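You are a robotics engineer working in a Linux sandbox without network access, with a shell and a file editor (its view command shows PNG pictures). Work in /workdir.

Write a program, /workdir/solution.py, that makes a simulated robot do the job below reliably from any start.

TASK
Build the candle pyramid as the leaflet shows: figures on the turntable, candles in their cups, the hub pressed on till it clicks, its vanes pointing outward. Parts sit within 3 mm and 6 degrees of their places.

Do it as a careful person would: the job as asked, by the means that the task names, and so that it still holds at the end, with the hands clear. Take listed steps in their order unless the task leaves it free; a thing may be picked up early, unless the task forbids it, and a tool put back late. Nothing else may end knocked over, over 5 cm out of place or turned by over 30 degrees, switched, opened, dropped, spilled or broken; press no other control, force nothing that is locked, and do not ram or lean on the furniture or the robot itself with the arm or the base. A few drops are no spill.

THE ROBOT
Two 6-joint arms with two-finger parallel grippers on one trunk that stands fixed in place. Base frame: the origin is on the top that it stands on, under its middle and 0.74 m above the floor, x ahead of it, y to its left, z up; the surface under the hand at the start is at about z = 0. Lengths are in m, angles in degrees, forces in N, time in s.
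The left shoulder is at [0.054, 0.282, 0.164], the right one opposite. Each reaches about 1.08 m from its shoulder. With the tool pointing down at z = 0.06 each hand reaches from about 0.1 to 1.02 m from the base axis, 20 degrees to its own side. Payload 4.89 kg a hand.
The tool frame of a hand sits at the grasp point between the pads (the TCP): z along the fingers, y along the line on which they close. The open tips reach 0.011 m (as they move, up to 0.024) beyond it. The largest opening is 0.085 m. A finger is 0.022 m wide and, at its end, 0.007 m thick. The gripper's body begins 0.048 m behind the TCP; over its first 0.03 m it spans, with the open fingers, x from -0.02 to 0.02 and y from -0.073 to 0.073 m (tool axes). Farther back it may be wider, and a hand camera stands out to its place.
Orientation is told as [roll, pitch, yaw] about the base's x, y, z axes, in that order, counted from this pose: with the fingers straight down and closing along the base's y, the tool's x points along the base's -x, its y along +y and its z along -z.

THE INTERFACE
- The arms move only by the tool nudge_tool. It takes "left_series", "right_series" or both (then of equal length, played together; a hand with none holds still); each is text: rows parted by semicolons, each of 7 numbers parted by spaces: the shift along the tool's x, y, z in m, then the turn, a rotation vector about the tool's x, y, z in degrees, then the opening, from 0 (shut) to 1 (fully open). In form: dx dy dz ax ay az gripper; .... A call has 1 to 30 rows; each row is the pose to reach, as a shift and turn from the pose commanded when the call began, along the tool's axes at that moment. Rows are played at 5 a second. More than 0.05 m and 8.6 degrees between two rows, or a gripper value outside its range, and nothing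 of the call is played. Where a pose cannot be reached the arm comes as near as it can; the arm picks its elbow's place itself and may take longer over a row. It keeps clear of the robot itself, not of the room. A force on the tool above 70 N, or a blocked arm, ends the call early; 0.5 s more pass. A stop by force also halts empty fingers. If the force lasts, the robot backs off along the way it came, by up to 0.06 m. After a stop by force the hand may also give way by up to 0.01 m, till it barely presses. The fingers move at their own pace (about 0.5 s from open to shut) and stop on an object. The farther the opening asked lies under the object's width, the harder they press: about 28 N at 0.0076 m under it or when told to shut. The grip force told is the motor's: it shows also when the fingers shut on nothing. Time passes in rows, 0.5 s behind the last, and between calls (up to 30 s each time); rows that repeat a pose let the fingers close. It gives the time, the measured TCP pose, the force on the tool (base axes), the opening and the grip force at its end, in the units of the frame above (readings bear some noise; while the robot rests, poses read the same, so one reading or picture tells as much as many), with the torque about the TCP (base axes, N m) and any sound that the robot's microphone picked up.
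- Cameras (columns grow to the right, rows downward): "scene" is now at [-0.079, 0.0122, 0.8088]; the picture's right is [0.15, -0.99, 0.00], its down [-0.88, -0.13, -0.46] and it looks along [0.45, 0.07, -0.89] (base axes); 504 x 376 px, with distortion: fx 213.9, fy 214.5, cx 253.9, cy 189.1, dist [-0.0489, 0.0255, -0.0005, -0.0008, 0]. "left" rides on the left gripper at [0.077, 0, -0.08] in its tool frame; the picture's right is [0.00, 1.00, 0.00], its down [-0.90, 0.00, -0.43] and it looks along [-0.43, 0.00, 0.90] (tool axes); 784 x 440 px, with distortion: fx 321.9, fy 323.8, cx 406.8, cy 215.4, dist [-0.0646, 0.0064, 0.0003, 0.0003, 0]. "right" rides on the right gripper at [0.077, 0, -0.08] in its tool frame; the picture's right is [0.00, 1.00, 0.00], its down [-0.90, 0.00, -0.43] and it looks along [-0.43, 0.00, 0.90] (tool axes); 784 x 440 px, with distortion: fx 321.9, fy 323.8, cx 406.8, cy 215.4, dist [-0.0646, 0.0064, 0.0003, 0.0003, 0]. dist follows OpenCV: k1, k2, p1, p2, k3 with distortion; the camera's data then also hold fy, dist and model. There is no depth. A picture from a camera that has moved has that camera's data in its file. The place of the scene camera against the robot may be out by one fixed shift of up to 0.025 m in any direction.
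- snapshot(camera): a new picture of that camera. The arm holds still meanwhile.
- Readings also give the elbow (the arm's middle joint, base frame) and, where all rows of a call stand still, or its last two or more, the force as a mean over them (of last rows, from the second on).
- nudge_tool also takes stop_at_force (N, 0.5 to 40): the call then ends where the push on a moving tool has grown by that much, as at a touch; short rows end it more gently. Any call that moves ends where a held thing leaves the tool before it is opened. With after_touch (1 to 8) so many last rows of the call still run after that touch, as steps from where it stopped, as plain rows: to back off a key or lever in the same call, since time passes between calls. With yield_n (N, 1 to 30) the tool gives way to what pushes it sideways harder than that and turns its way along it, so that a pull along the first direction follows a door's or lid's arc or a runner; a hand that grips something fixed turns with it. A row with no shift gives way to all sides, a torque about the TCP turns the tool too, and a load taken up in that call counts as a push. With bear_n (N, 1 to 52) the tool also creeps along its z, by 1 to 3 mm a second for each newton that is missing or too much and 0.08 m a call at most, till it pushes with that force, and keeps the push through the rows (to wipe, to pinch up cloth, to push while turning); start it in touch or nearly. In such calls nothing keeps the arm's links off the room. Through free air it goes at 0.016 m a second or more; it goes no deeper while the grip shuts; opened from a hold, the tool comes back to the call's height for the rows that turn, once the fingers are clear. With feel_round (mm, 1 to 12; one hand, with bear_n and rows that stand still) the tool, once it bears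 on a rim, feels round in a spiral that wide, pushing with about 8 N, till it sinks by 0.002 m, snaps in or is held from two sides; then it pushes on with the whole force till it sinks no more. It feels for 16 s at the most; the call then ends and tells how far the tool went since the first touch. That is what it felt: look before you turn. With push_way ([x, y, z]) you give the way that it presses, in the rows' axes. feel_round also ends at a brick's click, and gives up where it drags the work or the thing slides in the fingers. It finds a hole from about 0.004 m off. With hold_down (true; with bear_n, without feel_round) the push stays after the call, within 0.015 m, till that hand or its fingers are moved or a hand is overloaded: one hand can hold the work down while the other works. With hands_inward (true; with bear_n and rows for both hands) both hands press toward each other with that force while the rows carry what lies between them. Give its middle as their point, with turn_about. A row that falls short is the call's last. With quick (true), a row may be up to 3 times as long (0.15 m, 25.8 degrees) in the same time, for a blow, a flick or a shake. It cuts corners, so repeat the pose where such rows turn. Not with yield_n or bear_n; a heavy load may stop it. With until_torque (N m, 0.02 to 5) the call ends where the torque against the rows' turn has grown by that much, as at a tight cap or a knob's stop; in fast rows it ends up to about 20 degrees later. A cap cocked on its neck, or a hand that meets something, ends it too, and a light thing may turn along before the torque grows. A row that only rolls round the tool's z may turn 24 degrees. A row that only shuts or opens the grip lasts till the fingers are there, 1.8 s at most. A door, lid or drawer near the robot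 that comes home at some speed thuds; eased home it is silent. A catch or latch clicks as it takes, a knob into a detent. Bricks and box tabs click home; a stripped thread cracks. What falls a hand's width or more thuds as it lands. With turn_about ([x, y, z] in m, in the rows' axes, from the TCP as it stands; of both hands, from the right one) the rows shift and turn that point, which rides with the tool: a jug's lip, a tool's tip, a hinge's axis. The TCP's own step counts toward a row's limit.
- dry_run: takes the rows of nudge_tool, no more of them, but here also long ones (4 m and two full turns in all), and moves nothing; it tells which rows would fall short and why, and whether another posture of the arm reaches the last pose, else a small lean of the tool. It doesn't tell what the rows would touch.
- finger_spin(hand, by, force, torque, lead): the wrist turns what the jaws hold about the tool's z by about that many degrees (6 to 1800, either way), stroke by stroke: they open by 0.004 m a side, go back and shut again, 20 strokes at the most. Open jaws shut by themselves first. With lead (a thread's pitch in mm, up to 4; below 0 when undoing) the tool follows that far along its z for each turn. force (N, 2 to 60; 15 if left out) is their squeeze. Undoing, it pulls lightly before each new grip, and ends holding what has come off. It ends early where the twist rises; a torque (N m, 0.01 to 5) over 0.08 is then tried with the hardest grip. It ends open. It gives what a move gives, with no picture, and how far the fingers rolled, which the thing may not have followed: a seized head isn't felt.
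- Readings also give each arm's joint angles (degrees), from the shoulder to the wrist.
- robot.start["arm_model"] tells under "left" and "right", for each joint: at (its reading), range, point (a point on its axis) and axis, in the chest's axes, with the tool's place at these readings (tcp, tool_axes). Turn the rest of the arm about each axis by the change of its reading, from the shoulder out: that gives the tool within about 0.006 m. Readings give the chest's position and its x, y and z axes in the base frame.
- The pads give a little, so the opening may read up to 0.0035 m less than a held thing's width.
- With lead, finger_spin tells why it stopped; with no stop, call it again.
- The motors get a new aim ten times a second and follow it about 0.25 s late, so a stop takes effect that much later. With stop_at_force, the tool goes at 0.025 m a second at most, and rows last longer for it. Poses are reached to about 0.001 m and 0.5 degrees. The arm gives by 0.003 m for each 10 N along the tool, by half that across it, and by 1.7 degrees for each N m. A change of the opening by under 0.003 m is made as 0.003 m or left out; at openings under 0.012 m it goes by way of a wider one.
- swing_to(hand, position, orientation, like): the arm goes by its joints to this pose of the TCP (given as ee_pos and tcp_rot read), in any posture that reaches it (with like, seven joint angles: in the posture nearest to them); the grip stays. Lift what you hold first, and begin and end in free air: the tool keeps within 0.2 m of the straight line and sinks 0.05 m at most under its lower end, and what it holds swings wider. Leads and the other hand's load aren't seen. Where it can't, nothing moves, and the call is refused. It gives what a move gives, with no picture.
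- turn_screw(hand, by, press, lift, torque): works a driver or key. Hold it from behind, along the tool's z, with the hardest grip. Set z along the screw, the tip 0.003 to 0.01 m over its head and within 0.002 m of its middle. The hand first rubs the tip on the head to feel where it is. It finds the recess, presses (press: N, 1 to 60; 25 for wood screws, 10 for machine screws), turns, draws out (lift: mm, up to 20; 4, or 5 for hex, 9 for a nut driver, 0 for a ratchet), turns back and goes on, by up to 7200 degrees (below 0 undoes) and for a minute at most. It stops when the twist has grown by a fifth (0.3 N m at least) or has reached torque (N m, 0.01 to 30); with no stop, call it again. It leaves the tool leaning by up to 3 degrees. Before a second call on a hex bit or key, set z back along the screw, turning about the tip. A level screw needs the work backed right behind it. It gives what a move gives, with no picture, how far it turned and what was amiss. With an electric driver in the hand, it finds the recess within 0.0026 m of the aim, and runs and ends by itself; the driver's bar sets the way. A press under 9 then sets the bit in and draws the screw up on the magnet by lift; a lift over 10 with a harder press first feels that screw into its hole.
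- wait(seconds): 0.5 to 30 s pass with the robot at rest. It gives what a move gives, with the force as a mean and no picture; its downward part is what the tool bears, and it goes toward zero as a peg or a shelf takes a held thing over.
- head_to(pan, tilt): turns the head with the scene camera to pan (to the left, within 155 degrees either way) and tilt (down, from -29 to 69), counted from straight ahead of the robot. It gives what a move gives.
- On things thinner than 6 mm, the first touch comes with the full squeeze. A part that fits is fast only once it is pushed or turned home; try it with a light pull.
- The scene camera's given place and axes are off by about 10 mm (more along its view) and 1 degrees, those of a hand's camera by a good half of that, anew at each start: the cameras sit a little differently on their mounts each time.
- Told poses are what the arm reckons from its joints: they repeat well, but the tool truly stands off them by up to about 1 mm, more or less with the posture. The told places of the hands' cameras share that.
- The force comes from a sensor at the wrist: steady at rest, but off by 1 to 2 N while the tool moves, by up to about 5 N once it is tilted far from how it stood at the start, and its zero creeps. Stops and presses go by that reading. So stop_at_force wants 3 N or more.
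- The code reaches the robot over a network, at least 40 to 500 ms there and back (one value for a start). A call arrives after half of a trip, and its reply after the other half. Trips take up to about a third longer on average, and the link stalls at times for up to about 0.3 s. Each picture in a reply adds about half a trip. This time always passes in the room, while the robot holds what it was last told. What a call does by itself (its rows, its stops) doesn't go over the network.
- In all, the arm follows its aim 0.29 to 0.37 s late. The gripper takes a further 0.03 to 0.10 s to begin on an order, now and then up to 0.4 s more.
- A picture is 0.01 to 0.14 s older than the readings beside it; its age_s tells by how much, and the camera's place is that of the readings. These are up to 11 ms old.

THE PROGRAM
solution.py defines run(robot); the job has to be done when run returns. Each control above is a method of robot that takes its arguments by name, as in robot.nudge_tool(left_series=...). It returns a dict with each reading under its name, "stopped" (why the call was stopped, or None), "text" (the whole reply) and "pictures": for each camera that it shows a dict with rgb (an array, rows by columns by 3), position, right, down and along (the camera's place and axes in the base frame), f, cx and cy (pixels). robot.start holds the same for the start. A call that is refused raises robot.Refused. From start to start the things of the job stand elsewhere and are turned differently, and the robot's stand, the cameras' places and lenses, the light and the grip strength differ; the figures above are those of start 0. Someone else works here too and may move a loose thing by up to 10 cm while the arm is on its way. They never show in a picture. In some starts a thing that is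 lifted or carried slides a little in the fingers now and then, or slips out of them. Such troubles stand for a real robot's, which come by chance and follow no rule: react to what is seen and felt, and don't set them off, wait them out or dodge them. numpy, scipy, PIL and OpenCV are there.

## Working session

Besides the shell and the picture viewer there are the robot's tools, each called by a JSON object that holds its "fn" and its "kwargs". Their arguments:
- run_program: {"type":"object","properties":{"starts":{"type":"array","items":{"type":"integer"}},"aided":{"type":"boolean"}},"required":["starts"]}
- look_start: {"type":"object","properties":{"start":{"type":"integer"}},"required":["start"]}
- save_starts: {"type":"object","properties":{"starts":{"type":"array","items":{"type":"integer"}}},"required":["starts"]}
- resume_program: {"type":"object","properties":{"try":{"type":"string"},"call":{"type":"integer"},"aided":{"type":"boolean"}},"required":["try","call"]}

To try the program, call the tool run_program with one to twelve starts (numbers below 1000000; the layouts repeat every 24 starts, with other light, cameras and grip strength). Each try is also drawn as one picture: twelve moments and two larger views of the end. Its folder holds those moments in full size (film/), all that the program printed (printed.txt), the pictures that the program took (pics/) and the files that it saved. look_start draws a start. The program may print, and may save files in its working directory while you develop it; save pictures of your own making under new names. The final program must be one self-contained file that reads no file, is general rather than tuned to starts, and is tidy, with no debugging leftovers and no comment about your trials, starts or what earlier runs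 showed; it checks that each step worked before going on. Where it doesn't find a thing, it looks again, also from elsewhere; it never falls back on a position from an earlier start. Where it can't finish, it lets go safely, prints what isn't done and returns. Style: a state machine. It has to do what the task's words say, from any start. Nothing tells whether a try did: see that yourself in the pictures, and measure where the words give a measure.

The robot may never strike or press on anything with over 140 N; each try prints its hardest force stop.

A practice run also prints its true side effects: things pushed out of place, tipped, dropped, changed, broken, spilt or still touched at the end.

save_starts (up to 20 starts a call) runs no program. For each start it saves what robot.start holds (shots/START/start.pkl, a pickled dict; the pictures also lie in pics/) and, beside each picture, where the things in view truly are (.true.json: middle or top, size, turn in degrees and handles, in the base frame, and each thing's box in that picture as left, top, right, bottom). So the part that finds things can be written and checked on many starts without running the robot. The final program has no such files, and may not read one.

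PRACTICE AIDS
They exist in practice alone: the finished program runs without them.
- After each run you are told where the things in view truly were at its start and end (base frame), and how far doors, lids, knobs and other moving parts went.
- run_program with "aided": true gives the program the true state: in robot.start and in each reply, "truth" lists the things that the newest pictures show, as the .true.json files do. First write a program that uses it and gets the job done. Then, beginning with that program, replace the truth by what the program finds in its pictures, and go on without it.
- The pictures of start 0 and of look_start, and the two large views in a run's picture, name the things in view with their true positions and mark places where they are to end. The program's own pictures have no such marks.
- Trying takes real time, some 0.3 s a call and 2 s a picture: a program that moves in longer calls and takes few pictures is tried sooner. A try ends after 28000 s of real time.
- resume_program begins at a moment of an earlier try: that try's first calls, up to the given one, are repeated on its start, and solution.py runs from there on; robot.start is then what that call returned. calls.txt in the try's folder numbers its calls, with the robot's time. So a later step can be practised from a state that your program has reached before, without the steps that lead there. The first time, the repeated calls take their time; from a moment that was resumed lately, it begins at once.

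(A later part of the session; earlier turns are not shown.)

```bash
cd /workdir && cat src/c_vision.py
```

```text
# ---------------------------------------------------------------- vision

# Log red/green, log blue/green and log brightness against the table's: middles and spreads.
COLOURS = {
    "table": ((0.0, 0.0, -0.2), (0.05, 0.06, 0.9)),
    "white": ((0.09, 0.08, 0.0), (0.07, 0.08, 0.9)),
    "snow": ((0.08, 0.07, -0.5), (0.08, 0.09, 1.4)),
    "steel": ((0.07, 0.05, -0.3), (0.1, 0.12, 1.2)),
    "black": ((0.07, 0.1, -1.6), (0.12, 0.12, 0.9)),
    "wood": ((0.3, -0.22, -0.35), (0.14, 0.16, 1.0)),
    "pale wood": ((0.235, -0.155, 0.0), (0.055, 0.08, 0.8)),
    "walnut": ((0.31, -0.11, -1.0), (0.14, 0.13, 0.8)),
    "brass": ((0.35, -0.8, -0.4), (0.3, 0.45, 1.5)),
    "red": ((1.0, 0.05, -1.2), (0.62, 0.25, 1.3)),
    "green": ((-0.31, -0.17, -1.0), (0.2, 0.17, 0.9)),
}


def tints(rgb):
    logs = np.log(rgb + 6.0)
    return np.stack([logs[..., 0] - logs[..., 1], logs[..., 2] - logs[..., 1], logs[..., 1]], -1)


def table_tint(rgb):
    """The colour of the table, which fills the greenest part of a picture from above."""
    pixels = tints(rgb[rgb[..., 1] > 60].astype(np.float32))
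    greenness = pixels[:, 0] + pixels[:, 1]
    return np.median(pixels[greenness < np.percentile(greenness, 40)], 0)


def camera_pose(picture):
    pose = shift(*picture["position"])
    left, _, right = np.linalg.svd(np.array([picture["right"], picture["down"], picture["along"]]).T)
    pose[:3, :3] = left @ right
    return pose


def sample(image, pixels, method=cv2.INTER_CUBIC):
    return cv2.remap(image, pixels.astype(np.float32), None, method, borderMode=cv2.BORDER_REPLICATE)


def convex_loop(flat):
    return cv2.convexHull(np.ascontiguousarray(flat, np.float32), clockwise=True, returnPoints=False).ravel()


def trace(loop, flat, spacing, most):
    """Points of a closed loop, evenly spaced in its flat picture, each with a second point just ahead."""
    ends = np.r_[0.0, np.cumsum(length(np.roll(flat, -1, 0) - flat))]
    count = int(np.clip(ends[-1] / spacing, 6, most))
    places = np.interp((np.arange(count) + 0.5) / count * ends[-1], ends, np.arange(len(ends)))
    index = np.minimum(places.astype(int), len(loop) - 1)
    sides = (np.roll(loop, -1, 0) - loop)[index]
    points = loop[index] + (places - index)[:, None] * sides
    return np.stack([points, points + 1e-4 * unit(sides)], 1)


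class Shot:
    """One picture of a hand camera, and the hands as they stood when it was taken."""

    def __init__(self, picture, mount, table, hands):
        self.told = camera_pose(picture)
        self.pose = self.told @ mount
        self.hands = hands
        self.lens = [float(value) for value in (*map(picture.get, ("f", "fy", "cx", "cy")), *picture["dist"])]
        smooth = cv2.GaussianBlur(picture["rgb"].astype(np.float32), (0, 0), 0.7)
        self.image = (16 * (2.0 * smooth - smooth.mean(2, keepdims=True))).astype(np.int16)
        self.size = np.array(smooth.shape[1::-1])
        colours = tints(smooth) - table
        self.likeness = {name: np.uint8(255 / (1 + length((colours - np.float32(middle)) / np.float32(width)) ** 4))
                         for name, (middle, width) in COLOURS.items()}
        dark = (self.likeness["black"] > 100).astype(np.uint8)
        self.open_view = np.pad(1 - cv2.dilate(cv2.erode(dark, np.ones((23, 23))), np.ones((31, 31)))[1:-1, 1:-1], 1)

    @property
    def frame(self):
        return self.pose

    def local(self, points):
        return (points - self.pose[:3, 3]) @ self.pose[:3, :3]

    def columns_and_rows(self, points):
        view = inverse(self.pose).astype(points.dtype)
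        x, y, z = (view[:3, :3] @ points.reshape(-1, 3).T + view[:3, 3:]).reshape((3,) + points.shape[:-1])
        z = np.maximum(z, 0.002)
        x, y = x / z, y / z
        fx, fy, cx, cy, k1, k2, p1, p2, k3 = self.lens
        r = x * x + y * y
        gain = 1 + r * (k1 + r * (k2 + r * k3)) + 2 * (p1 * y + p2 * x)
        return (x * gain + p2 * r) * fx + cx, (y * gain + p1 * r) * fy + cy

    def project(self, points):
        return np.stack(self.columns_and_rows(points), -1)

    def shows(self, pixels):
        return ((pixels > 3) & (pixels < self.size - 4)).all(-1)

    def glance(self, colour, points):
        """How like a colour the picture is at these points, and whether it shows them."""
        column, row = (np.int32(at.clip(0, size - 1) + 0.5)
                       for at, size in zip(self.columns_and_rows(points), self.size.tolist()))
        index = row * self.size[0] + column
        return self.likeness[colour].take(index) / np.float32(255), self.open_view.take(index)

    def without(self, things, kind):
        """The same picture with the colours of a kind toned down where known things show them."""
        result = copy.copy(self)
        result.likeness = {solid.colour: self.likeness[solid.colour].copy() for solid in kind.solids}
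        for thing in things:
            for loop, colour in self.loops(thing):
                if colour in result.likeness:
                    corners = np.rint(self.project(apply(thing.pose, loop)).clip(-5000, 5000)).astype(np.int32)
                    cv2.fillPoly(result.likeness[colour], [corners], 90)
        return result

    def loops(self, thing, rims=()):
        """The outlines of a thing's solids and the rims that face the camera, with their colours."""
        eye = point(inverse(thing.pose), self.pose[:3, 3])
        for solid in thing.kind.solids:
            local = self.local(apply(thing.pose, solid.corners))
            if local[:, 2].min() > 0.02:
                yield solid.corners[convex_loop(local[:, :2] / local[:, 2:])], solid.colour
        for rim in rims:
            if unit(np.cross(rim[1] - rim[0], rim[2] - rim[1])) @ unit(eye - rim[0]) > 0.2:
                yield rim, ""


def hidden(eyes, points, things):
    """Which points cannot be seen from an eye because of these things."""
    result = np.zeros(len(points), bool)
    rays = points - eyes
    for thing in things:
        share = np.clip(np.sum((thing.middle - eyes) * rays, -1) / np.sum(rays * rays, -1), 0.0, 1.0)
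        near = ~result & (length(eyes + share[:, None] * rays - thing.middle) < thing.kind.radius)
        if near.any():
            origins, local = apply(inverse(thing.pose), (points - rays)[near]), rays[near] @ thing.pose[:3, :3]
            result[near] = np.min([solid.crossing(origins, local) for solid in thing.kind.solids], 0) < 1
    return result


class Edges:
    """The edges that one picture shows along the outline of a thing."""

    def __init__(self, shot, thing, others, reach):
        self.shot, self.thing = shot, thing
        self.points, self.normals, self.colours = self._outline(others, thing.kind.rims if reach < 3 else ())
        self.found, self.weights, self.agreement = np.zeros((0, 2)), np.zeros(0), np.zeros(0)
        if len(self.points):
            self._search(self.colours, reach)

    def _outline(self, others, rims):
        shot, pose = self.shot, self.thing.pose
        traces = [(trace(loop, shot.project(apply(pose, loop)).clip(-500, 1300), 2.5, 160), colour)
                  for loop, colour in shot.loops(self.thing, rims)]
        pairs = np.concatenate([pairs for pairs, _ in traces] + [np.zeros((0, 2, 3))])
        colours = np.array([colour for pairs, colour in traces for _ in pairs], str)
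        points, pixels = pairs[:, 0], shot.project(apply(pose, pairs))
        eye = point(inverse(pose), shot.pose[:3, 3])
        keep = shot.shows(pixels[:, 0])
        for solid in self.thing.kind.solids:
            keep &= solid.crossing(eye, points - eye) > np.where(colours == solid.colour, 9.0, 1.0)
        blockers = [other for other in list(others) + shot.hands if other is not self.thing]
        keep[keep] = ~hidden(shot.pose[:3, 3], apply(pose, points[keep]), blockers)
        normals = unit(pixels[:, 1] - pixels[:, 0]) @ np.array([[0.0, 1.0], [-1.0, 0.0]])
        return points[keep], normals[keep], colours[keep]

    def _search(self, colours, reach):
        pixels = self.shot.project(apply(self.thing.pose, self.points))
        steps = spread(reach + 2, 0.5)
        lines = pixels[:, None] + steps[:, None] * self.normals[:, None]
        slope = length(np.gradient(sample(self.shot.image, lines) / 16, 0.5, axis=1))
        like = np.ones(slope.shape)
        for colour in set(colours) - {""}:
            like[colours == colour] = sample(self.shot.likeness[colour], lines[colours == colour]) / 255
        before, peak, after, inner, outer = slope[:, 3:-5], slope[:, 4:-4], slope[:, 5:-3], like[:, :-8], like[:, 8:]
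        steps = steps[4:-4]
        strength = np.clip((peak - 3) / 12, 0, 1) * (peak >= before) * (peak >= after)
        merit = strength * np.sqrt(peak) * (0.3 + inner) * (1.6 - outer) / (1 + (steps / reach) ** 2)
        best = np.arange(len(pixels)), merit.argmax(1)
        bend = np.minimum(before[best] - 2 * peak[best] + after[best], -1e-6)
        offsets = steps[best[1]] + np.clip(0.25 * (before[best] - after[best]) / bend, -0.5, 0.5)
        self.found = pixels + offsets[:, None] * self.normals
        self.weights = strength[best] * (0.3 + 0.7 * inner[best])
        self.agreement = np.minimum(2 * strength[best], 1) * np.minimum(2 * inner[best], 1) / (1 + (offsets / 1.2) ** 4)

    def contrast(self, poses):
        """How well the outline would part the thing's colours from what lies around, at each of these poses."""
        shot, total = self.shot, np.zeros(len(poses))
        reach = 0.0013 * shot.lens[0] / length(shot.local(self.thing.middle))
        for colour in set(self.colours):
            some = np.flatnonzero(self.colours == colour)[::len(self.points) // 80 + 1]
            pixels = shot.project(np.float32(apply(poses, self.points[some])))
            sides = [np.float32(pixels + side * reach * self.normals[some]) for side in (-1, 1)]
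            inner, outer = (sample(shot.likeness[colour], side, cv2.INTER_NEAREST) / 255 for side in sides)
            step = np.subtract(*(sample(shot.image, side, cv2.INTER_NEAREST) / np.float32(16) for side in sides))
            total += np.sum(np.minimum(length(step) / 30, 1) * inner * (1.6 - outer), 1)
        return total

    def equations(self, movers, tolerance):
        """Weighted rows and misses of the least-squares problem for small motions of the movers."""
        places = apply(self.thing.pose, self.points)
        pixels = self.shot.project(places + np.r_[np.zeros((1, 3)), 1e-5 * np.eye(3)][:, None])
        misses = np.sum((self.found - pixels[0]) * self.normals, 1)
        slopes = np.sum((pixels[1:] - pixels[0]) * self.normals, 2).T / 1e-5
        rows = np.zeros((len(places), len(movers), 6))
        for index, members in enumerate(movers):
            for member in members:
                sign = self.thing.rides_on(member) - (member is self.shot)
                if sign:
                    axes, pivot = member.frame[:3, :3], member.frame[:3, 3]
                    rows[:, index] = sign * np.c_[slopes @ axes, np.cross(places - pivot, slopes) @ axes]
        weights = np.sqrt(np.abs(self.weights) / (1 + (misses / tolerance) ** 2))
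        return rows.reshape(-1, 6 * len(movers)) * weights[:, None], misses * weights


def doubt(across, up, tilt, spin):
    """How far something may be from where it is believed to be: millimetres and degrees."""
    return np.r_[np.array([across, across, up]) * MM, np.radians([tilt, tilt, spin])]


RESTING = doubt(4, 0.2, 0.2, 5)
LEVEL = doubt(30, 0.05, 0.01, 10)
MOUNT_PLAY = doubt(10, 10, 1, 1)


def looseness(thing):
    """The doubt about a part that is being handled. The crossbar cannot roll between the pads."""
    return doubt(3, 3, 3, 3) * [1, 1, 1, 0.02 if thing.kind is CROSSBAR else 1, 1, 1]


class Fit:
    """Moves things and cameras until the outlines lie on the edges in the pictures.

    freedoms are pairs of a list of things or shots that move as one, and their doubt.
    """

    def __init__(self, freedoms):
        self.movers = [members for members, _ in freedoms]
        self.doubts = np.concatenate([doubts for _, doubts in freedoms])
        self.moved = np.zeros(len(self.doubts))

    def solve(self, edges, tolerance):
        for _ in range(3):
            rows, misses = map(np.concatenate, zip(*(each.equations(self.movers, tolerance) for each in edges)))
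            rows *= self.doubts
            change = np.linalg.solve(rows.T @ rows + np.eye(len(self.doubts)), rows.T @ misses - self.moved)
            self.moved += change
            for members, step in zip(self.movers, (change * self.doubts).reshape(-1, 6)):
                for member in members:
                    member.pose = member.frame @ motion(step, np.zeros(3)) @ inverse(member.frame) @ member.pose

    def run(self, things, shots, others, reaches=(5, 3, 1.5)):
        for reach in reaches:
            edges = [Edges(shot, thing, others, reach) for shot in shots for thing in things]
            self.solve(edges, reach / 3)
        return edges


def agreement(thing, shots, others, trust=0.0):
    """The share of a thing's visible outline that the pictures bear out; trust where they do not show it."""
    scores = [score for shot in shots for score in Edges(shot, thing, others, 2).agreement]
    return np.mean(scores + [trust] * 10)


def support(thing, shots, others):
    """The points of a thing's outline that the pictures bear out, less a little for each that they do not."""
    return sum(np.sum(Edges(shot, thing, others, 2).agreement - 0.2) for shot in shots)


def is_gone(thing, shots, others):
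    return agreement(thing, shots, others, trust=1.5) < 0.65 * thing.kind.convincing


def probes(kind, pose):
    """For each colour, points of a thing that show it (weights over 0); for the first, also points that do not."""
    dice, table = np.random.default_rng(0), {}
    up = pose[2, :3]
    for solid in kind.solids:
        count = int(np.clip(np.sqrt(solid.area) / 0.006, 4, 16))
        first, second = dice.choice(solid.corners, (2, count))
        inside = 0.2 * solid.middle + 0.8 * (first + dice.random((count, 1)) * (second - first))
        loop = solid.corners[convex_loop(apply(pose, solid.corners)[:, :2])]
        pairs = trace(loop, apply(pose, loop)[:, :2], 0.015, 16)
        beside = pairs[:, 0] + (0.005 + 0.03 * np.sqrt(solid.area)) * unit(np.cross(up, pairs[:, 1] - pairs[:, 0]))
        for other in kind.solids:
            if other.colour == solid.colour:
                beside = beside[np.isinf(other.crossing(beside + up, -up[None]))]
        for points, sign in ((inside, 1.0), (beside, -0.7))[:1 + (solid.colour == kind.solids[0].colour)]:
            table.setdefault(solid.colour, []).extend(np.r_[at, sign * count / len(points)] for at in points)
    return {colour: np.array(rows) for colour, rows in table.items()}


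def resemblance(kind, poses, shots):
    """How well the colours in the pictures go with a thing at each of these poses, from -1 to 1."""
    total, seen = np.zeros(len(poses)), np.zeros(len(poses))
    for colour, rows in probes(kind, poses[0]).items():
        weights = np.float32(rows[:, 3])
        seen += 0.5 * np.abs(weights).sum()
        for some in np.array_split(np.arange(len(poses)), len(poses) // 300 + 1):
            points = np.float32(apply(poses[some], rows[:, :3]))
            for shot in shots:
                like, shown = shot.glance(colour, points)
                total[some] += ((2 * like - 1) * shown) @ weights
                seen[some] += shown @ np.abs(weights)
    return total / seen


def most_alike(thing, steps, pivot, shots, riders=()):
    """Moves a thing by that one of the steps which suits its colours, and those of its riders, best."""
    moves = motion(np.r_[np.zeros((1, 6)), steps], pivot)
    scores = sum(resemblance(each.kind, moves @ each.pose, shots) for each in (thing, *riders))
    thing.pose = moves[scores.argmax()] @ thing.pose


def level_steps(places, yaws):
    return np.array([[x, y, 0, 0, 0, np.radians(yaw)] for x, y in places for yaw in yaws]).reshape(-1, 6)


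def guesses(kind, rest, shots, area, count):
    """The likeliest poses, by colour, of things that rest in this way within an area (low, high)."""
    key = kind.solids[0]
    middle = point(rest, key.middle)
    width = min(cv2.minAreaRect(apply(rest, key.corners)[:, :2].astype(np.float32))[1])
    step = np.clip(width / 5, 0.003, 0.012)
    grid = np.stack(np.meshgrid(*map(np.arange, *area, (step, step)), middle[2]), -1, dtype=np.float32)[:, :, 0]
    like, shown = np.array([shot.glance(key.colour, grid) for shot in shots]).swapaxes(0, 1)
    evidence = cv2.blur((like * shown).sum(0) / (shown.sum(0) + 0.2), (int(0.5 * width / step) | 1,) * 2).ravel()
    upright = abs(rest[2, 2]) > 0.999
    period = 360 if not upright else 360 / kind.turns if kind.turns else 1
    swing = np.clip(np.degrees(1.5 * step / length((apply(rest, kind.corners) - middle)[:, :2]).max()), 6, 15)
    yaws = np.arange(0, period, swing)
    places = grid.reshape(-1, 3)[np.argsort(-evidence)[:min(60000 // len(yaws), np.sum(evidence > 0.35))]] - middle
    poses = np.tile(motion(level_steps([(0, 0)], yaws), middle) @ rest, (len(places), 1, 1))
    poses[:, :3, 3] += np.repeat(places, len(yaws), 0)
    scores = resemblance(kind, poses, shots) if len(poses) else np.zeros(1)
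    for _ in range(count):
        if scores.max() < 0.1:
            return
        thing = Thing(kind, poses[scores.argmax()])
        scores[length(apply(poses, key.middle[None])[:, 0] - point(thing.pose, key.middle)) < max(width, 0.02)] = 0
        finer = level_steps(itertools.product(spread(step, step / 3), repeat=2), spread(swing, swing / 3))
        most_alike(thing, finer, point(thing.pose, key.middle), shots)
        yield thing


def best_agreeing(thing, poses, shots, others):
    """Puts a thing at that one of the poses which suits the edges best."""
    rest = [other for other in others if other is not thing]
    thing.pose = max(poses, key=lambda pose: agreement(Thing(thing.kind, pose), shots, rest))


def find_spin(thing, shots, others):
    """Tells by the edges how a thing whose outline is round is turned about its own axis."""
    step = {BASE: 90, HUB: 6, TURNTABLE: 5}.get(thing.kind)
    if step:
        near = sorted((shot for shot in shots if shot.shows(shot.project(thing.middle))),
                      key=lambda shot: length(shot.local(thing.middle)))[:3]
        angles = sorted(spread(180 / thing.kind.turns, step)[1:], key=abs)
        best_agreeing(thing, [thing.pose @ turn("z", angle) for angle in angles], near, others)


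def settle(thing, shots, others, doubts, reaches=(5, 3, 1.5)):
    """Fits one thing to the pictures, and tells how well it agrees with them."""
    Fit([([thing], doubts)]).run([thing], shots, others, reaches)
    return agreement(thing, shots, others)


def find_slid(thing, tool, shots, others):
    """Moves a held thing to where it has slid or swung between the pads, if clearly more edges speak for that."""
    others = [other for other in others if other is not thing]
    slides = np.array(list(itertools.product(spread(0.012, 0.002), spread(0.02, 0.002), spread(0.8, 0.06))))
    steps = np.c_[slides[:, :2] @ tool[:3, [0, 2]].T, np.outer(slides[:, 2] ** 3 + slides[:, 2] / 5, tool[:3, 1])]
    poses = motion(steps, tool[:3, 3]) @ thing.pose
    scores = sum(Edges(shot, thing, others, 3).contrast(poses) for shot in shots)
    best = 1.05 * support(thing, shots, others)
    for _ in range(4):
        trial = Thing(thing.kind, poses[scores.argmax()])
        scores[length((slides - slides[scores.argmax()]) / [0.004, 0.004, 0.3]) < 1] = 0
        Fit([([trial], looseness(thing))]).run([trial], shots, others, (6, 4, 2.5, 1.5))
        if (score := support(trial, shots, others)) > best:
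            thing.pose, best = trial.pose, score


def overlap(thing, other):
    middle = apply(inverse(other.pose) @ thing.pose, thing.kind.solids[0].middle[None])
    return other.kind.solids[0].distance(middle)[0] < 0.005


def search(kind, rests, shots, area, others, count):
    """Up to so many things of one kind that the pictures show in an area, besides the known ones."""
    found = []
    reaches = [reach for reach in (20, 13, 9) if reach < 170 * kind.radius] + [6, 4, 3]
    for toned_down, spare in ((True, 2), (False, 2), (True, 8), (False, 16)):
        fresh = [shot.without(others + found, kind) for shot in shots] if toned_down else shots
        things = [thing for rest in rests for thing in guesses(kind, rest, fresh, area, kind.count + spare)]
        scores = [settle(thing, shots, others + found, RESTING, reaches) for thing in things]
        for index in np.argsort(scores)[::-1]:
            thing = things[index]
            if scores[index] > 0.6 * kind.convincing and not any(overlap(thing, other) for other in others + found):
                find_spin(thing, shots, others)
                if settle(thing, shots, others + found, RESTING, (2, 1.5)) > kind.convincing:
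                    found.append(thing)
                if len(found) == count:
                    return found
    return found


def calibrate(views, area):
    """The base, and how each camera truly sits, from pictures of the base: a list for each camera."""
    edges = []
    for shot in sum(views, []):
        for base in guesses(BASE, shift(), [shot], area, 1):
            settle(base, [shot], [], doubt(10, 15, 1.5, 10), (6, 4, 3))
            find_spin(base, [shot], [])
            if settle(base, [shot], [], doubt(10, 15, 1.5, 10)) > 0.65:
                edges.append(Edges(shot, base, [], 2))
    if any(sum(each.shot in shots for each in edges) < 3 for shots in views):
        return None
    base = Thing(BASE, edges[0].thing.pose)
    base.pose = aligned(base.pose, shift(*base.pose[:2, 3]))
    for each in edges:
        if each.thing.pose[:, 0] @ base.pose[:, 0] < 0:
            each.points = apply(turn("z", 180), each.points)
        each.thing = base
    fit = Fit([([base], LEVEL)] + [(shots, MOUNT_PLAY) for shots in views])
    fit.solve(edges, 30)
    fit.run([base], [each.shot for each in edges], [], (3, 2, 1.5))
    return base


def refine_mounts(views, things):
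    """Calibrates the cameras more finely, on all the things whose shapes are well known."""
    marks = [thing for thing in things if thing.kind is not LEAFLET]
    freedoms = [([thing], LEVEL if thing.kind is BASE else doubt(4, 0.3, 0.5, 5)) for thing in marks]
    Fit(freedoms + [(shots, MOUNT_PLAY) for shots in views]).run(marks, sum(views, []), things, (3, 2, 1.5))


def table_area(shots):
    """The nearest right and the farthest left corner of the table."""
    grid = np.stack(np.meshgrid(np.arange(-0.2, 1.1, 0.005), np.arange(-1.0, 1.0, 0.005), 0.0), -1)[:, :, 0]
    votes = sum(np.prod(shot.glance("table", grid), 0) > 0.5 for shot in shots)
    top = cv2.morphologyEx((votes > 0).astype(np.uint8), cv2.MORPH_OPEN, np.ones((7, 7)))
    return np.percentile(grid[top > 0, :2], (0.5, 99.5), axis=0)
```

```bash
cd /workdir && cat src/d_kinematics.py src/e_arm.py src/f_room.py
```

```text
# ---------------------------------------------------------------- kinematics

class Linkage:
    """One arm in its elbow-up posture. The left one is worked out as the right one's mirror image."""

    def __init__(self, model, chest):
        used = [i for i, axis in enumerate(model["axis"]) if any(axis)]
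        pivots = np.array(model["point"])[used] + chest
        axes = unit(np.array(model["axis"])[used])
        across = axes[1]
        links = np.diff(pivots, axis=0)
        flat = length(links - np.outer(links @ across, across))
        self.mirror = np.array([1.0, -np.sign(pivots[0, 1]), 1.0])
        self.foot = pivots[0] * self.mirror
        self.upper, self.fore = flat[1], flat[2]
        self.wrist = abs(links[4] @ axes[4])
        self.offsets = np.abs((pivots - pivots[0]) @ across)
        self.hand = abs((np.array(model["tcp"]) + chest - pivots[4]) @ axes[5])
        self.limits = np.radians(np.array(model["range"])[used] + [5.0, -5.0])
        self.limits[2, 0] = np.radians(14.0)
        self.limits[4] = np.radians([20.0, 160.0])

    @staticmethod
    def _axes(pan):
        zero = np.zeros_like(pan)
        return np.stack([np.cos(pan), np.sin(pan), zero], -1), np.stack([-np.sin(pan), np.cos(pan), zero], -1)

    def joints(self, poses):
        """Joint angles for a stack of tool poses, and which of the poses are in reach."""
        x, z, place = (poses[:, :3, k] * self.mirror for k in (0, 2, 3))
        centre = place - self.hand * z - self.foot
        sine = self.offsets[5] / np.maximum(length(centre[:, :2]), 1e-6)
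        pan = np.arctan2(centre[:, 1], centre[:, 0]) - np.arcsin(np.minimum(sine, 1.0))
        ahead, across = self._axes(pan)
        lean = np.sum(z * across, 1)
        normal = unit(across * lean[:, None] - z)
        out = np.cross(across, normal)
        dip = np.arctan2(np.sum(normal * ahead, 1), normal[:, 2])
        knuckle = centre - self.wrist * out
        far, high = np.sum(knuckle * ahead, 1), knuckle[:, 2]
        cosine = (far ** 2 + high ** 2 - self.upper ** 2 - self.fore ** 2) / (2 * self.upper * self.fore)
        elbow = np.arccos(np.clip(cosine, -1.0, 1.0))
        lift = np.arctan2(far, high) - np.arctan2(self.fore * np.sin(elbow), self.upper + self.fore * np.cos(elbow))
        roll = np.arctan2(np.sum(x * np.cross(out, z), 1), -np.sum(x * out, 1))
        angles = np.stack([pan, lift, elbow, lift + elbow - dip, np.arccos(np.clip(lean, -1.0, 1.0)), roll], 1)
        within = (angles > self.limits[:, 0]) & (angles < self.limits[:, 1])
        return angles, within.all(1) & (sine < 0.8)

    def _chain(self, angles):
        pan, lift, elbow, nod = angles.T[:4, :, None]
        ahead, across = self._axes(pan[:, 0])
        bend = self.foot + self.upper * (ahead * np.sin(lift) + UP * np.cos(lift))
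        knuckle = bend + self.fore * (ahead * np.sin(lift + elbow) + UP * np.cos(lift + elbow))
        dip = lift + elbow - nod
        return across, ahead * np.cos(dip) - UP * np.sin(dip), bend, knuckle

    def poses(self, angles):
        across, out, _, knuckle = self._chain(angles)
        swing, roll = angles.T[4:, :, None]
        z = across * np.cos(swing) - np.cross(out, across) * np.sin(swing)
        x = np.cross(out, z) * np.sin(roll) - out * np.cos(roll)
        place = knuckle + self.offsets[5] * across + self.wrist * out + self.hand * z
        x, z, place = x * self.mirror, z * self.mirror, place * self.mirror
        poses = np.tile(np.eye(4), (len(angles), 1, 1))
        poses[:, :3] = np.stack([x, np.cross(z, x), z, place], -1)
        return poses

    def capsules(self, angles):
        """(ends, other ends, radius) of the foot, shoulder, upper arm, elbow, forearm and two wrist links."""
        across, out, bend, knuckle = self._chain(angles)
        foot = np.broadcast_to(self.foot, bend.shape)
        upper, wrist = self.offsets[1] * across, knuckle + self.offsets[5] * across
        links = [(foot - 0.15 * UP, foot + 0.02 * UP, 0.062),
                 (foot + 0.038 * across, foot + 0.158 * across, 0.06),
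                 (foot + upper, bend + upper, 0.05),
                 (bend, bend + 0.147 * across, 0.06),
                 (bend, knuckle, 0.042),
                 (knuckle - 0.013 * across, wrist, 0.04),
                 (wrist - 0.01 * out, wrist + 0.11 * out, 0.04)]
        return [(a * self.mirror, b * self.mirror, radius) for a, b, radius in links]


def capsule_distance(points, a, b, radius):
    """Distances of points (k, n, 3) from one capsule, or from k capsules."""
    offset, axis = points - a[..., None, :], (b - a)[..., None, :]
    share = np.clip(np.sum(offset * axis, -1) / np.sum(axis * axis, -1), 0.0, 1.0)
    return length(offset - share[..., None] * axis) - radius


# ---------------------------------------------------------------- arms

FULLY_OPEN = 0.085
PICK_SPARES, RELEASE_SPARE = (0.022, 0.01), 0.008
STANDOFF, LIFT, HOVER = 0.07, 0.03, 0.025
MOST_ROWS = 30


class Setback(Exception):
    """A step did not go as planned."""


def rows_needed(poses, pace):
    """The running count of rows along a stack of poses, at so many metres a row."""
    shifts = length(np.diff(poses[:, :3, 3], axis=0))
    turns = Rotation.from_matrix(poses[1:, :3, :3] @ poses[:-1, :3, :3].swapaxes(1, 2)).magnitude()
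    return np.r_[0.0, np.cumsum(np.maximum(shifts / pace, np.degrees(turns) / min(7.5, pace / MM)))]


def straight(start, end, pace):
    count = int(rows_needed(np.array([start, end]), pace)[-1]) + 1
    return line(start, end, np.arange(1, count + 1) / count)


class Arm:
    """One arm with its gripper and its camera. aim is the commanded pose of the tool, pose the true one."""

    def __init__(self, robot, side):
        self.robot, self.side, self.reply = robot, side, robot.start
        self.linkage = Linkage(robot.start["arm_model"][side], np.array(robot.start["chest position"]))
        self.aim = self.pose = camera_pose(robot.start["pictures"][side]) @ inverse(CAMERA_IN_TOOL)
        self.opening = FULLY_OPEN
        self.mount, self.table = np.eye(4), None
        self.heard = ""

    def reading(self, name):
        return self.reply[f"{self.side}_{name}"]

    @property
    def width(self):
        return float(np.clip(self.reading("grip_width"), 0.0, FULLY_OPEN))

    def hand(self, pose):
        return [Thing(kind, pose) for kind in hand_kinds(round(self.width / MM))]

    def picture(self):
        """A new picture. Its camera's place also tells the tool's pose more finely than a reading does."""
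        picture = self.robot.snapshot(camera=self.side)["pictures"][self.side]
        self.found_at(camera_pose(picture) @ inverse(CAMERA_IN_TOOL))
        return picture

    def found_at(self, pose):
        """Takes note of a measured pose. The tool lands within a millimetre of its aim, now here and now there."""
        self.aim, self.pose = shift(*np.clip((self.aim - pose)[:3, 3], -0.25 * MM, 0.25 * MM)) @ pose, pose

    def series(self, poses):
        steps = inverse(self.aim) @ np.array(poses)
        turns = Rotation.from_matrix(steps[:, :3, :3]).as_rotvec(degrees=True)
        for before, row in itertools.pairwise(turns):
            if length(row - before) > 180:
                row -= 360 * unit(row)
        rows = np.c_[steps[:, :3, 3], turns, np.full(len(steps), self.opening / FULLY_OPEN)]
        return {f"{self.side}_series": "; ".join(" ".join(f"{value:.6f}" for value in row) for row in rows)}

    def can_play(self, poses):
        some = poses[::-(len(poses) // MOST_ROWS + 1)][::-1]
        return "would fall short" not in self.robot.dry_run(**self.series(some))["text"]

    def play(self, poses, **options):
        """Moves through the poses and comes to rest. Tells whether the tool got to the last one."""
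        poses = list(poses) + [poses[-1]] * 2
        for first in range(0, len(poses), MOST_ROWS):
            rows = poses[first:first + MOST_ROWS]
            self.reply = self.robot.nudge_tool(**self.series(rows), **options)
            self.heard += str(self.reply.get("heard", ""))
            self.aim = self.pose = rows[-1]
            place, (roll, pitch, yaw) = self.reading("ee_pos"), self.reading("tcp_rot")
            if self.reply["stopped"] or "out of reach" in self.reply["text"] or length(self.aim[:3, 3] - place) > 0.015:
                self.aim = min(rows, key=lambda row: length(row[:3, 3] - place))
                self.found_at(tool_pose(place, yaw, pitch) @ turn("x", -roll))
                return False
        return True

    def slide(self, *goals, pace=0.005, force=8):
        """Goes gently along straight lines, and stops at a touch. Tells whether it got there."""
        legs = [straight(start, end, pace) for start, end in zip((self.aim,) + goals, goals)]
        return self.play(np.concatenate(legs), stop_at_force=force)

    def open_to(self, opening):
        self.opening = min(opening, FULLY_OPEN)
        self.play([self.aim] * 3)


# ---------------------------------------------------------------- keeping clear

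BARE, TIGHT, ENOUGH, AMPLE = 0.002, 0.006, 0.02, 0.03
SELF_MARGIN = 0.02
DICE = np.random.default_rng(0)


def skin_beads(things):
    return [np.pad(apply(thing.pose, thing.kind.skin), ((0, 0), (0, 1))) for thing in things]


def capsule_beads(capsules):
    """Beads along single capsules, or along each of a stack of them."""
    return [np.pad(np.linspace(a, b, int(length(b - a).max() / 0.025) + 2).reshape(-1, 3),
                   ((0, 0), (0, 1)), constant_values=radius) for a, b, radius in capsules]


def arm_beads(arm, poses):
    hands = thinned(np.concatenate(skin_beads(thing for pose in poses for thing in arm.hand(pose))), 0.012)
    return [hands] + capsule_beads(arm.linkage.capsules(arm.linkage.joints(np.array(poses))[0]))


class Room:
    """What one arm has to keep clear of: beads (x, y, z, radius), a floor, and the walls that meet in a corner."""

    def __init__(self, arm, beads, floor, corner):
        """Where the arm stands now always counts as clear, so that it can leave."""
        self.linkage, self.beads, self.floor = arm.linkage, beads, floor
        self.corner = np.maximum(corner, arm_beads(arm, [arm.aim])[0][:, :2].max(0) + ENOUGH)
        self.coarse = thinned(beads[np.argsort(-beads[:, 2])], 0.02)
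        self.allowance = np.maximum(0.0, TIGHT + 2 * MM - self.link_gaps(arm.aim[None]))

    def wall_gaps(self, points):
        return (self.corner - points[..., :2]).min(-1)

    def link_gaps(self, poses):
        """How far each link is from things and walls, and the hand and the wrist from their own arm."""
        links = self.linkage.capsules(self.linkage.joints(poses)[0])
        hand = apply(poses, thinned(np.concatenate([kind.corners for kind in hand_kinds(85)]), 0.02))
        wrist = np.stack([end for link in links[5:] for end in link[:2]], 1)
        gaps = []
        for a, b, radius in links[1:]:
            gaps.append((capsule_distance(self.coarse[:, :3], a, b, radius + 0.01) - self.coarse[:, 3]).min(1))
            gaps.append(np.minimum(self.wall_gaps(a), self.wall_gaps(b)) - radius)
        for a, b, radius in links[:4]:
            gaps.append(capsule_distance(hand, a, b, radius + SELF_MARGIN).min(1))
            gaps.append(capsule_distance(wrist, a, b, radius + SELF_MARGIN).min(1) - links[5][2])
        gaps.append(wrist[..., 2].min(1) - links[5][2] - self.floor)
        return np.array(gaps)

    def arm_gaps(self, poses):
        """The smallest gap of the links at each pose; below 0 where it is out of reach."""
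        result, reachable = np.full(len(poses), -1.0), self.linkage.joints(poses)[1]
        result[reachable] = (self.link_gaps(poses[reachable]) + self.allowance).min(0)
        return result

    def gap(self, kind, pose):
        """How far a body is from everything else."""
        near = self.beads[length(self.beads[:, :3] - point(pose, kind.middle)) - self.beads[:, 3] < kind.radius + AMPLE]
        corners = apply(pose, kind.corners)
        gaps = [AMPLE, corners[:, 2].min() - self.floor, self.wall_gaps(corners).min()]
        if len(near):
            local = (near[:, :3] - pose[:3, 3]) @ pose[:3, :3]
            gaps += [(solid.distance(local) - near[:, 3]).min() for solid in kind.solids]
        return min(gaps)

    def clearance(self, poses, bodies, least):
        """The smallest gap of the arm and its bodies (kind, pose in the tool, weight); gives up under least."""
        result = min(AMPLE, self.arm_gaps(np.array(poses)).min())
        for pose, (kind, local, weight) in itertools.product(poses, bodies):
            if result < least:
                break
            result = min(result, weight * self.gap(kind, pose @ local))
        return result

    def strain(self, poses, width):
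        """How awkward it is to work at these poses, where the hand may come closer than the arm: 0 to infinite."""
        bodies = [(kind, np.eye(4), weight) for kind, weight in zip(hand_kinds(round(width / MM)), (6, 2, 2))]
        gap = self.clearance(poses, bodies, TIGHT)
        return AMPLE / gap - 1 if gap >= TIGHT else np.inf

    def is_clear(self, poses, bodies, least):
        return all(self.clearance(some, bodies, least) >= least for some in (poses[::-4], poses))

    def ways_out(self, pose, bodies):
        """Chains of poses that lead into free air: straight up or back, and then ever more at random."""
        least = max(min(ENOUGH, self.clearance([pose], bodies, 0.0)) - 0.004, 0.0005)
        chains = [[pose]]
        for way in (UP, -pose[:3, 2]):
            for near, far in itertools.pairwise(shifted(pose, way, 0.0, 0.05, 0.11, 0.18, 0.26, 0.36)):
                if not self.is_clear(straight(near, far, 0.025), bodies, least):
                    break
                chains.append([pose, far])
        while True:
            yield chains
            chain = chains[DICE.integers(len(chains), size=2).max()]
            onward = shifted(chain[-1], unit(DICE.normal(0.5 * UP)), 0.08)
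            if self.is_clear(straight(chain[-1], *onward, 0.01), bodies, min(least, 2 * TIGHT)):
                chains.append(chain + onward)

    def swing(self, start, end, pace):
        """The poses on the way on which all joints turn evenly."""
        first, last = self.linkage.joints(np.array([start, end]))[0]
        shares = np.linspace(0.0, 1.0, 60)
        counts = rows_needed(self.linkage.poses(first + np.outer(shares, last - first)), pace)
        shares = np.interp(np.linspace(0.0, counts[-1], int(counts[-1]) + 2)[1:], counts, shares)
        return self.linkage.poses(first + np.outer(shares, last - first))

    def routes(self, start, end, bodies, pace):
        """Clear ways from one pose to another: a way out, a swing, and a way in. Narrow ones are gone slowly."""
        def rows(chain, step):
            step = step if self.is_clear(chain, bodies, ENOUGH) else 0.01
            return [row for near, far in itertools.pairwise(chain) for row in (*straight(near, far, step), far)]

        for count, outs, ins in zip(range(200), self.ways_out(start, bodies), self.ways_out(end, bodies)):
            pairs = list(itertools.product(outs, ins))
            pairs.sort(key=lambda pair: sum(length((chain[-1] - chain[0])[:3, 3]) for chain in pair))
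            if count:
                pairs = [pairs[DICE.integers(len(pairs), size=3).max()]]
            for least, step in ((ENOUGH, pace / 2 if count else pace), (TIGHT, 0.01))[:1 + (count > 60)]:
                for out, into in pairs:
                    if self.is_clear(self.swing(out[-1], into[-1], min(0.02, step)), bodies, least):
                        yield [*rows(out, step), *self.swing(out[-1], into[-1], step), into[-1],
                               *rows(into[::-1], step)]
```

```bash
cd /workdir && cat src/g_cell.py src/h_steps.py
```

```text
# ---------------------------------------------------------------- the work cell

SURE_TABLE = np.array([[-0.06, -0.55], [0.7, 0.53]])
TALLEST_THING = 0.26
PARTS = (TURNTABLE, HUB, CANDLE, POST, VANE, CROSSBAR, FIR, SNOWMAN)
HOLDERS = {LONG_RACK: (CANDLE, POST), VANE_RACK: (VANE,), BLOCK: (TURNTABLE,)}
CAMERA_PLAY = doubt(1, 1, 0.15, 0.15)
PEG_PLAY = doubt(0.1, 0.3, 0.05, 0.01)
PLAY = {BASE: doubt(1, 0.05, 0.01, 0.5), TURNTABLE: doubt(0.1, 0.3, 0.05, 5), CROSSBAR: doubt(0.3, 0.3, 0.1, 0.3),
        HUB: doubt(0.3, 0.5, 0.5, 5), VANE: doubt(0.3, 0.3, 1, 1)}
BASE_VIEWS = ((0.42, 100, 0), (0.38, 170, 5), (0.4, 80, -15), (0.38, -20, 20))


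class Cell:
    """Both arms and what is known of the table; moves the arms about and takes pictures."""

    def __init__(self, robot):
        self.arms = [Arm(robot, "right"), Arm(robot, "left")]
        self.things = []
        self.area, self.floor = SURE_TABLE, TALLEST_THING

    def other(self, arm):
        return self.arms[arm is self.arms[0]]

    def all(self, kind):
        return [thing for thing in self.things if thing.kind is kind]

    @property
    def base(self):
        return self.things[0]

    def loose(self, kind):
        return [thing for thing in self.all(kind) if not thing.host]

    def riders(self, host):
        return [thing for thing in self.things if thing.rides_on(host) and thing is not host]

    def load(self, arm):
        return [thing for thing in self.things if thing.host is arm]

    def bodies(self, arm):
        return [(thing.kind, thing.local, 1) for thing in arm.hand(np.eye(4)) + self.load(arm)]

    def forget(self, lost):
        self.things = [thing for thing in self.things if not thing.rides_on(lost)]

    def room(self, arm, without=None, other_poses=()):
        other = self.other(arm)
        things = [thing for thing in self.things if thing.host is not arm and thing is not without]
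        things += [Thing(MAST, shift())] + [Thing(PROP, leaflet.pose) for leaflet in self.all(LEAFLET)]
        beads = [some + [0, 0, 0, SELF_MARGIN] for some in arm_beads(other, [other.pose, *other_poses])]
        return Room(arm, np.concatenate(skin_beads(things) + beads), self.floor, self.area[1])

    def travel(self, arm, goals, least=ENOUGH, onward=lambda goal: []):
        """Takes an arm to the first of the goals that it can get to and go on from. Tells whether there was one."""
        room, bodies = self.room(arm), self.bodies(arm)
        free = (goal for goal in goals if room.clearance([goal], bodies, least) >= least)
        for goal in itertools.islice(free, 10):
            for route in itertools.islice(room.routes(arm.aim, goal, bodies, 0.025 if self.load(arm) else 0.04), 3):
                if arm.can_play(route + onward(goal)):
                    if not arm.play(route):
                        raise Setback(f"the {arm.side} arm was held up: {arm.reply['stopped']}")
                    return True
        return False

    def withdraw(self, arm):
        """Draws a hand gently out of a tight place: straight up with a load, else along its fingers."""
        if not self.load(arm) and not arm.opening:
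            arm.open_to(arm.width + RELEASE_SPARE)
        if self.room(arm).clearance([arm.aim], self.bodies(arm), ENOUGH) < ENOUGH:
            arm.slide(*(raised if self.load(arm) else backed_off)(arm.aim, STANDOFF))

    def rise(self, arm):
        """Takes an arm straight up, as far as it goes toward its resting height."""
        self.travel(arm, [shift(z=height - arm.pose[2, 3]) @ arm.pose for height in (0.6, 0.52, 0.44)], TIGHT)

    def park(self, arm):
        goals = [tool_pose(np.array([x, y, z]) * arm.linkage.mirror)
                 for z in (0.58, 0.45) for x, y in ((0.45, -0.35), (0.48, -0.24), (0.55, -0.15))]
        if min(length(goal[:3, 3] - arm.pose[:3, 3]) for goal in goals[:2]) > 0.02:
            self.travel(arm, goals)

    def look(self, arm):
        picture = arm.picture()
        if arm.table is None:
            arm.table = table_tint(picture["rgb"])
        return Shot(picture, arm.mount, arm.table, [thing for each in self.arms for thing in each.hand(each.pose)])

    def view(self, arm, target, distance, yaw, pitch):
        """A list of one picture of a place from about this distance and side, or of none."""
        changes = sorted(itertools.product((1.0, 1.2, 1.45), spread(160, 20), spread(45, 15)),
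                         key=lambda change: np.abs(change) @ [5, 1 / 40, 1 / 15])
        yaw *= arm.linkage.mirror[1]
        goals = (viewing_pose(target, distance * farther, yaw + aside, pitch + lean) for farther, aside, lean in changes)
        return [self.look(arm)] if self.travel(arm, goals) else []

    def survey(self):
        """Looks the table over with each camera, calibrates them on the base and notes what stands where."""
        views, self.things = [], []
        for arm in self.arms:
            arm.mount = np.eye(4)
            arm.play(straight(arm.aim, shift(z=max(0.0, self.floor + 0.08 - arm.aim[2, 3])) @ arm.aim, 0.04))
        for arm in self.arms:
            self.rise(self.other(arm))
            if self.all(TURNTABLE) or views:
                self.park(self.other(arm))
            shots = []
            for x, y, yaw, pitch in ((0.36, -0.1, 0, 22), (0.36, -0.36, 0, 22), (0.22, 0.15, 75, 0)):
                shots += self.view(arm, np.array([x, y, 0.0]) * arm.linkage.mirror, 0.5, yaw, pitch)
            for base in self.all(BASE) or guesses(BASE, shift(), shots, self.area, 1):
                for side in BASE_VIEWS:
                    shots += self.view(arm, base.middle, *side)
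            views.append(shots)
            base = calibrate(views, self.area)
            if base is None:
                raise Setback("the base is not seen well enough")
            self.things = [base] + search(TURNTABLE, TURNTABLE.stands, sum(views, []), self.area, [base], 1)
        shots = sum(views, [])
        self.area = table_area(shots)
        for _ in range(2):
            self.take_stock((LEAFLET, *PARTS), shots, False)
            refine_mounts(views, self.things)
        for arm, some in zip(self.arms, views):
            arm.mount = inverse(some[0].told) @ some[0].pose
        self.seek((LEAFLET, *PARTS), self.base.middle, shots)
        self.note_holders()
        self.take_stock([BLOCK], shots, False)
        self.floor = 0.0

    def note_holders(self):
        """A length of rack lies under each part that stands off the table, in line with the next such part."""
        for holder, kinds in HOLDERS.items():
            places = [thing.pose[:2, 3] for thing in self.things if thing.kind in kinds and thing.pose[2, 3] > 0.004]
            for place in places:
                x, y = sorted(places - place, key=length)[:2][-1]
                self.things.append(Thing(holder, shift(*place) @ turn("z", np.degrees(np.arctan2(y, x)))))

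    def missing(self, kinds):
        return [kind for kind in kinds if len(self.all(kind)) < kind.count]

    def take_stock(self, kinds, shots, fallen):
        for kind in self.missing(kinds):
            rests = kind.stands + kind.lies * fallen
            self.things += search(kind, rests, shots, self.area, self.things, kind.count - len(self.all(kind)))

    def seek(self, kinds, near, shots=()):
        """Looks for missing things from ever more places, beginning near one. Tells whether all were found."""
        shots = list(shots)
        spots = [np.r_[self.area[0] + np.ptp(self.area, axis=0) * share, 0.0]
                 for share in itertools.product((0.27, 0.73), (0.13, 0.38, 0.62, 0.87))]
        spots = [near] * 3 + sorted(spots, key=lambda spot: length(spot - near)) * 2
        for count, spot in enumerate(spots):
            if not self.missing(kinds):
                break
            arm = self.arms[int(spot[1] > 0)]
            self.make_ready_to_look(arm)
            shots += self.view(arm, spot, 0.36, *((0, 20), (110, 0), (-110, 5))[count % 3])
            if len(shots) > 1:
                self.take_stock(kinds, shots, not self.floor or count > 5)
        return not self.missing(kinds)

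    def make_ready_to_look(self, arm):
        self.park(self.other(arm))
        if arm.opening < FULLY_OPEN:
            self.park(arm)
            arm.open_to(FULLY_OPEN)

    def track(self, shots, loose=()):
        """Fits all that is built, and parts that may be farther off, to new pictures. Gives what is not borne out."""
        built = [thing for thing in [self.base] + self.riders(self.base) if thing not in loose]
        fit = Fit([([shot], CAMERA_PLAY) for shot in shots] + [([thing], looseness(thing)) for thing in loose]
                  + [([thing], PLAY.get(thing.kind, PEG_PLAY)) for thing in built])
        for thing in built[1:]:
            thing.local = aligned(thing.local, thing.rest)
        before = [thing.local for thing in built]
        fit.run([*built, *loose], shots, self.things, (6, 4, 2.5, 1.5, 1.5))
        gone = [thing for thing in built if is_gone(thing, shots, self.things)]
        if gone:
            for thing, local in zip(built, before):
                thing.local = local
        return gone

    def review(self):
        """Looks at what is built from several sides. Follows the base and the turntable, and forgets what is gone."""
        base, shots = self.base, []
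        for arm in self.arms:
            if not self.load(arm):
                self.make_ready_to_look(arm)
                for yaw in (60, 135):
                    shots += self.view(arm, base.middle + 0.07 * UP, 0.36, yaw, -15)
        if is_gone(base, shots, self.things):
            for found in search(BASE, BASE.stands, shots, self.area, [], 1):
                base.pose = nearest_alike(BASE, found.pose, base.pose)
        for turntable in self.all(TURNTABLE):
            if any(is_gone(thing, shots, self.things) for thing in self.riders(turntable)):
                most_alike(turntable, level_steps([(0, 0)], range(0, 360, 2)), turntable.middle, shots,
                           self.riders(turntable))
            elif turntable.host and not self.riders(turntable):
                find_spin(turntable, shots, self.things)
        gone = self.track(shots)
        if base in gone:
            raise Setback("the base is not seen")
        for thing in gone:
            self.forget(thing)

    def watch(self, worker, part, seat, poses):
        """Brings the other hand's camera to where it sees a part and its seat from the side."""
        watcher = self.other(worker)
        skins = [np.concatenate(skin_beads(things))[:, :3]
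                 for things in ([part], [thing for thing in self.things if thing is not part])]
        marks = [thinned(skin[length(skin - place) < 0.045], 0.008)
                 for skin, place in zip(skins, (part.pose[:3, 3], seat[:3, 3]))]
        screens = [thing for thing in self.things if thing.kind in (POST, LEAFLET, VANE, CANDLE) and thing is not part]
        screens += worker.hand(worker.pose)
        target = seat[:3, 3] + 0.02 * UP

        def merit(option):
            distance, yaw, pitch = option
            eye = (viewing_pose(target, *option) @ CAMERA_IN_TOOL)[:3, 3]
            seen = np.prod([1.02 - hidden(eye, points, screens).mean() for points in marks])
            across = abs(np.sin(np.radians(yaw - heading(worker.pose))))
            return np.sqrt(seen) * (0.3 + across) * np.sin(np.radians(25 - pitch)) / distance

        room = self.room(watcher, other_poses=poses)
        options = list(itertools.product((0.22, 0.26, 0.31, 0.37), range(0, 360, 15), (-40, -28, -15, 0)))
        free = room.arm_gaps(np.array([viewing_pose(target, *option) for option in options])) > ENOUGH
        ranked = (viewing_pose(target, *option) for option in sorted(itertools.compress(options, free), key=merit)[::-1])
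        if watcher.opening < FULLY_OPEN:
            watcher.open_to(FULLY_OPEN)
        return self.travel(watcher, (goal for goal in ranked if room.strain([goal], FULLY_OPEN) < 0.5))


# ---------------------------------------------------------------- the steps of the leaflet

# Ways to grip each part, the better one first: the point between the pads, the width there and how
# far the finger tips pass it (millimetres), and the best lean of the tool against the part (degrees).
GRIPS = {
    TURNTABLE: [((0, 0, 172), 6, 10, -15), ((0, 0, 95), 14, 10, -45)],
    SNOWMAN: [((0, 0, 11), 25, 5, -30), ((0, 0, 31), 18, 8, -30)],
    FIR: [((0, 0, 14.5), 28.6, 6, -30), ((0, 0, 28), 22.6, 6, -30)],
    POST: [((0, 0, 149), 16, 18, -15), ((0, 0, 85), 15.6, -2, -45)],
    CROSSBAR: [((0, 0, 9), 25.4, 6, 0), ((0, 0, 9), 25.4, 4, 0)],
    CANDLE: [((0, 0, 50), 13.6, 14, -30), ((0, 0, 45), 13.6, -2, -45)],
    HUB: [((0, 0, 16), 52, 8, -15)],
    VANE: [((18, 0, 18), 8, 4, 0), ((19.5, 0, 19), 8, 2, -15)],
}
SPINNING = (TURNTABLE, HUB)
LEANS = spread(60, 7.5)


class Grasp:
    """A way to take a part: the arm, the tool's pose in the part's frame, and how awkward it all is."""

    def __init__(self, arm, tool, width, cost):
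        self.arm, self.tool, self.width, self.cost = arm, tool, width, cost
        self.way = self.opening = None
        self.uses = 0

    def plan_way_in(self, room, part):
        """Chooses the side from which the hand comes, and how wide open it is. Tells whether there is any."""
        pose, least = part.pose @ self.tool, np.inf
        for (narrow, spare), (aslant, way) in itertools.product(enumerate(PICK_SPARES), enumerate((-pose[:3, 2], UP))):
            cost = 0.8 * narrow + 0.3 * aslant
            if cost < least:
                cost += room.strain(shifted(pose, way, 0.0, 0.03, STANDOFF) + raised(pose, LIFT), self.width + spare)
            if cost < least:
                least, self.way, self.opening = cost, way, self.width + spare
        self.cost += least + abs(room.linkage.joints(pose[None])[0][0, 5]) / 20
        return least < np.inf


class Step:
    """A kind of part, the kind that takes it, its seat there and how deep it goes in (millimetres).

    push is the force that it needs, and sag the angle by which it hangs in its seat.
    """

    def __init__(self, kind, host, place, depth, angle=0, push=0, sag=0):
        self.kind, self.host, self.depth, self.push = kind, host, depth * MM, push
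        self.local = turn("z", angle) @ shift(*np.array(place) * MM)
        self.rest = self.local @ turn("y", sag)
        self.part = None

    def seat(self, cell):
        return cell.all(self.host)[0].pose @ self.local

    def seat_for(self, cell, part):
        return nearest_alike(self.kind, self.seat(cell), part.pose)

    def is_seated(self, cell, part):
        miss = difference(self.seat_for(cell, part), part.pose)
        return length(miss[:3]) < 0.0025 and np.degrees(length(miss[3:5 if self.kind in SPINNING else 6])) < 5.5

    def working_poses(self, tool):
        return backed_off(tool, 0.0, 0.03, STANDOFF) + raised(tool, self.depth + HOVER)

    def placing_cost(self, room, tool, width):
        """Leaning toward the watching arm, or turning the own camera to its line, costs extra."""
        sideways = 0.4 * abs(tool[1, 0]) + max(0.0, -tool[1, 2] * room.linkage.mirror[1])
        return room.strain(self.working_poses(tool), width + RELEASE_SPARE) + sideways

    def grasps(self, cell, part, whim):
        """Ways to take a part so that it can be put on its seat, the easiest first, give or take a whim."""
        turns = spins({VANE: 1, CROSSBAR: 2}.get(part.kind, 24))
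        stride = len(turns) // (part.kind.turns or len(turns))
        rooms = {arm: cell.room(arm, without=part) for arm in cell.arms}
        options = [(1.5 * rank + abs(lean - grip[3]) / 25 + 0.6 * back + whim * DICE.random()
                    + (part.pose[1, 3] * arm.linkage.mirror[1] > 0), arm, grip, lean, back)
                   for arm in cell.arms for rank, grip in enumerate(GRIPS[part.kind]) for lean in LEANS
                   for back in range(1 + (part.kind is VANE))]
        found = []
        for cost, arm, (at, width, depth, _), lean, back in sorted(options, key=lambda option: option[0]):
            while found and found[0].cost < cost:
                yield found.pop(0)
            tool = tool_pose(np.array(at) * MM, 180 * back, lean) @ shift(z=(depth - finger_tip(width)) * MM)
            if min(solid.distance(apply(inverse(tool), part.kind.skin)).min() for solid in PALM.solids) < TIGHT:
                continue
            placing = [self.placing_cost(rooms[arm], self.seat(cell) @ spin @ tool, width * MM) for spin in turns]
            for index, spin in enumerate(turns):
                grasp = Grasp(arm, spin @ tool, width * MM, cost + min(placing[index % stride::stride]))
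                if grasp.cost < np.inf and grasp.plan_way_in(rooms[arm], part):
                    grasp.cost += whim * DICE.random()
                    bisect.insort(found, grasp, key=lambda each: each.cost)
        yield from found


def leaflet_steps():
    return ([Step(TURNTABLE, BASE, (0, 0, 16), 18)]
            + [Step(kind, TURNTABLE, (*peg, 27.5), 10.5) for kind, peg in zip((SNOWMAN, FIR), PEGS)]
            + [Step(POST, BASE, (*socket, 16), 16) for socket in SOCKETS]
            + [Step(CROSSBAR, BASE, (0, 0, 170), 46)]
            + [Step(CANDLE, BASE, (*cup, 16), 13) for cup in CUPS]
            + [Step(HUB, TURNTABLE, (0, 0, 188.5), 11.5, push=30)]
            + [Step(VANE, HUB, (17.5, 0, 12.6), 12, angle, sag=4) for angle in (0, 180, 60, 240, 120, 300)])
```

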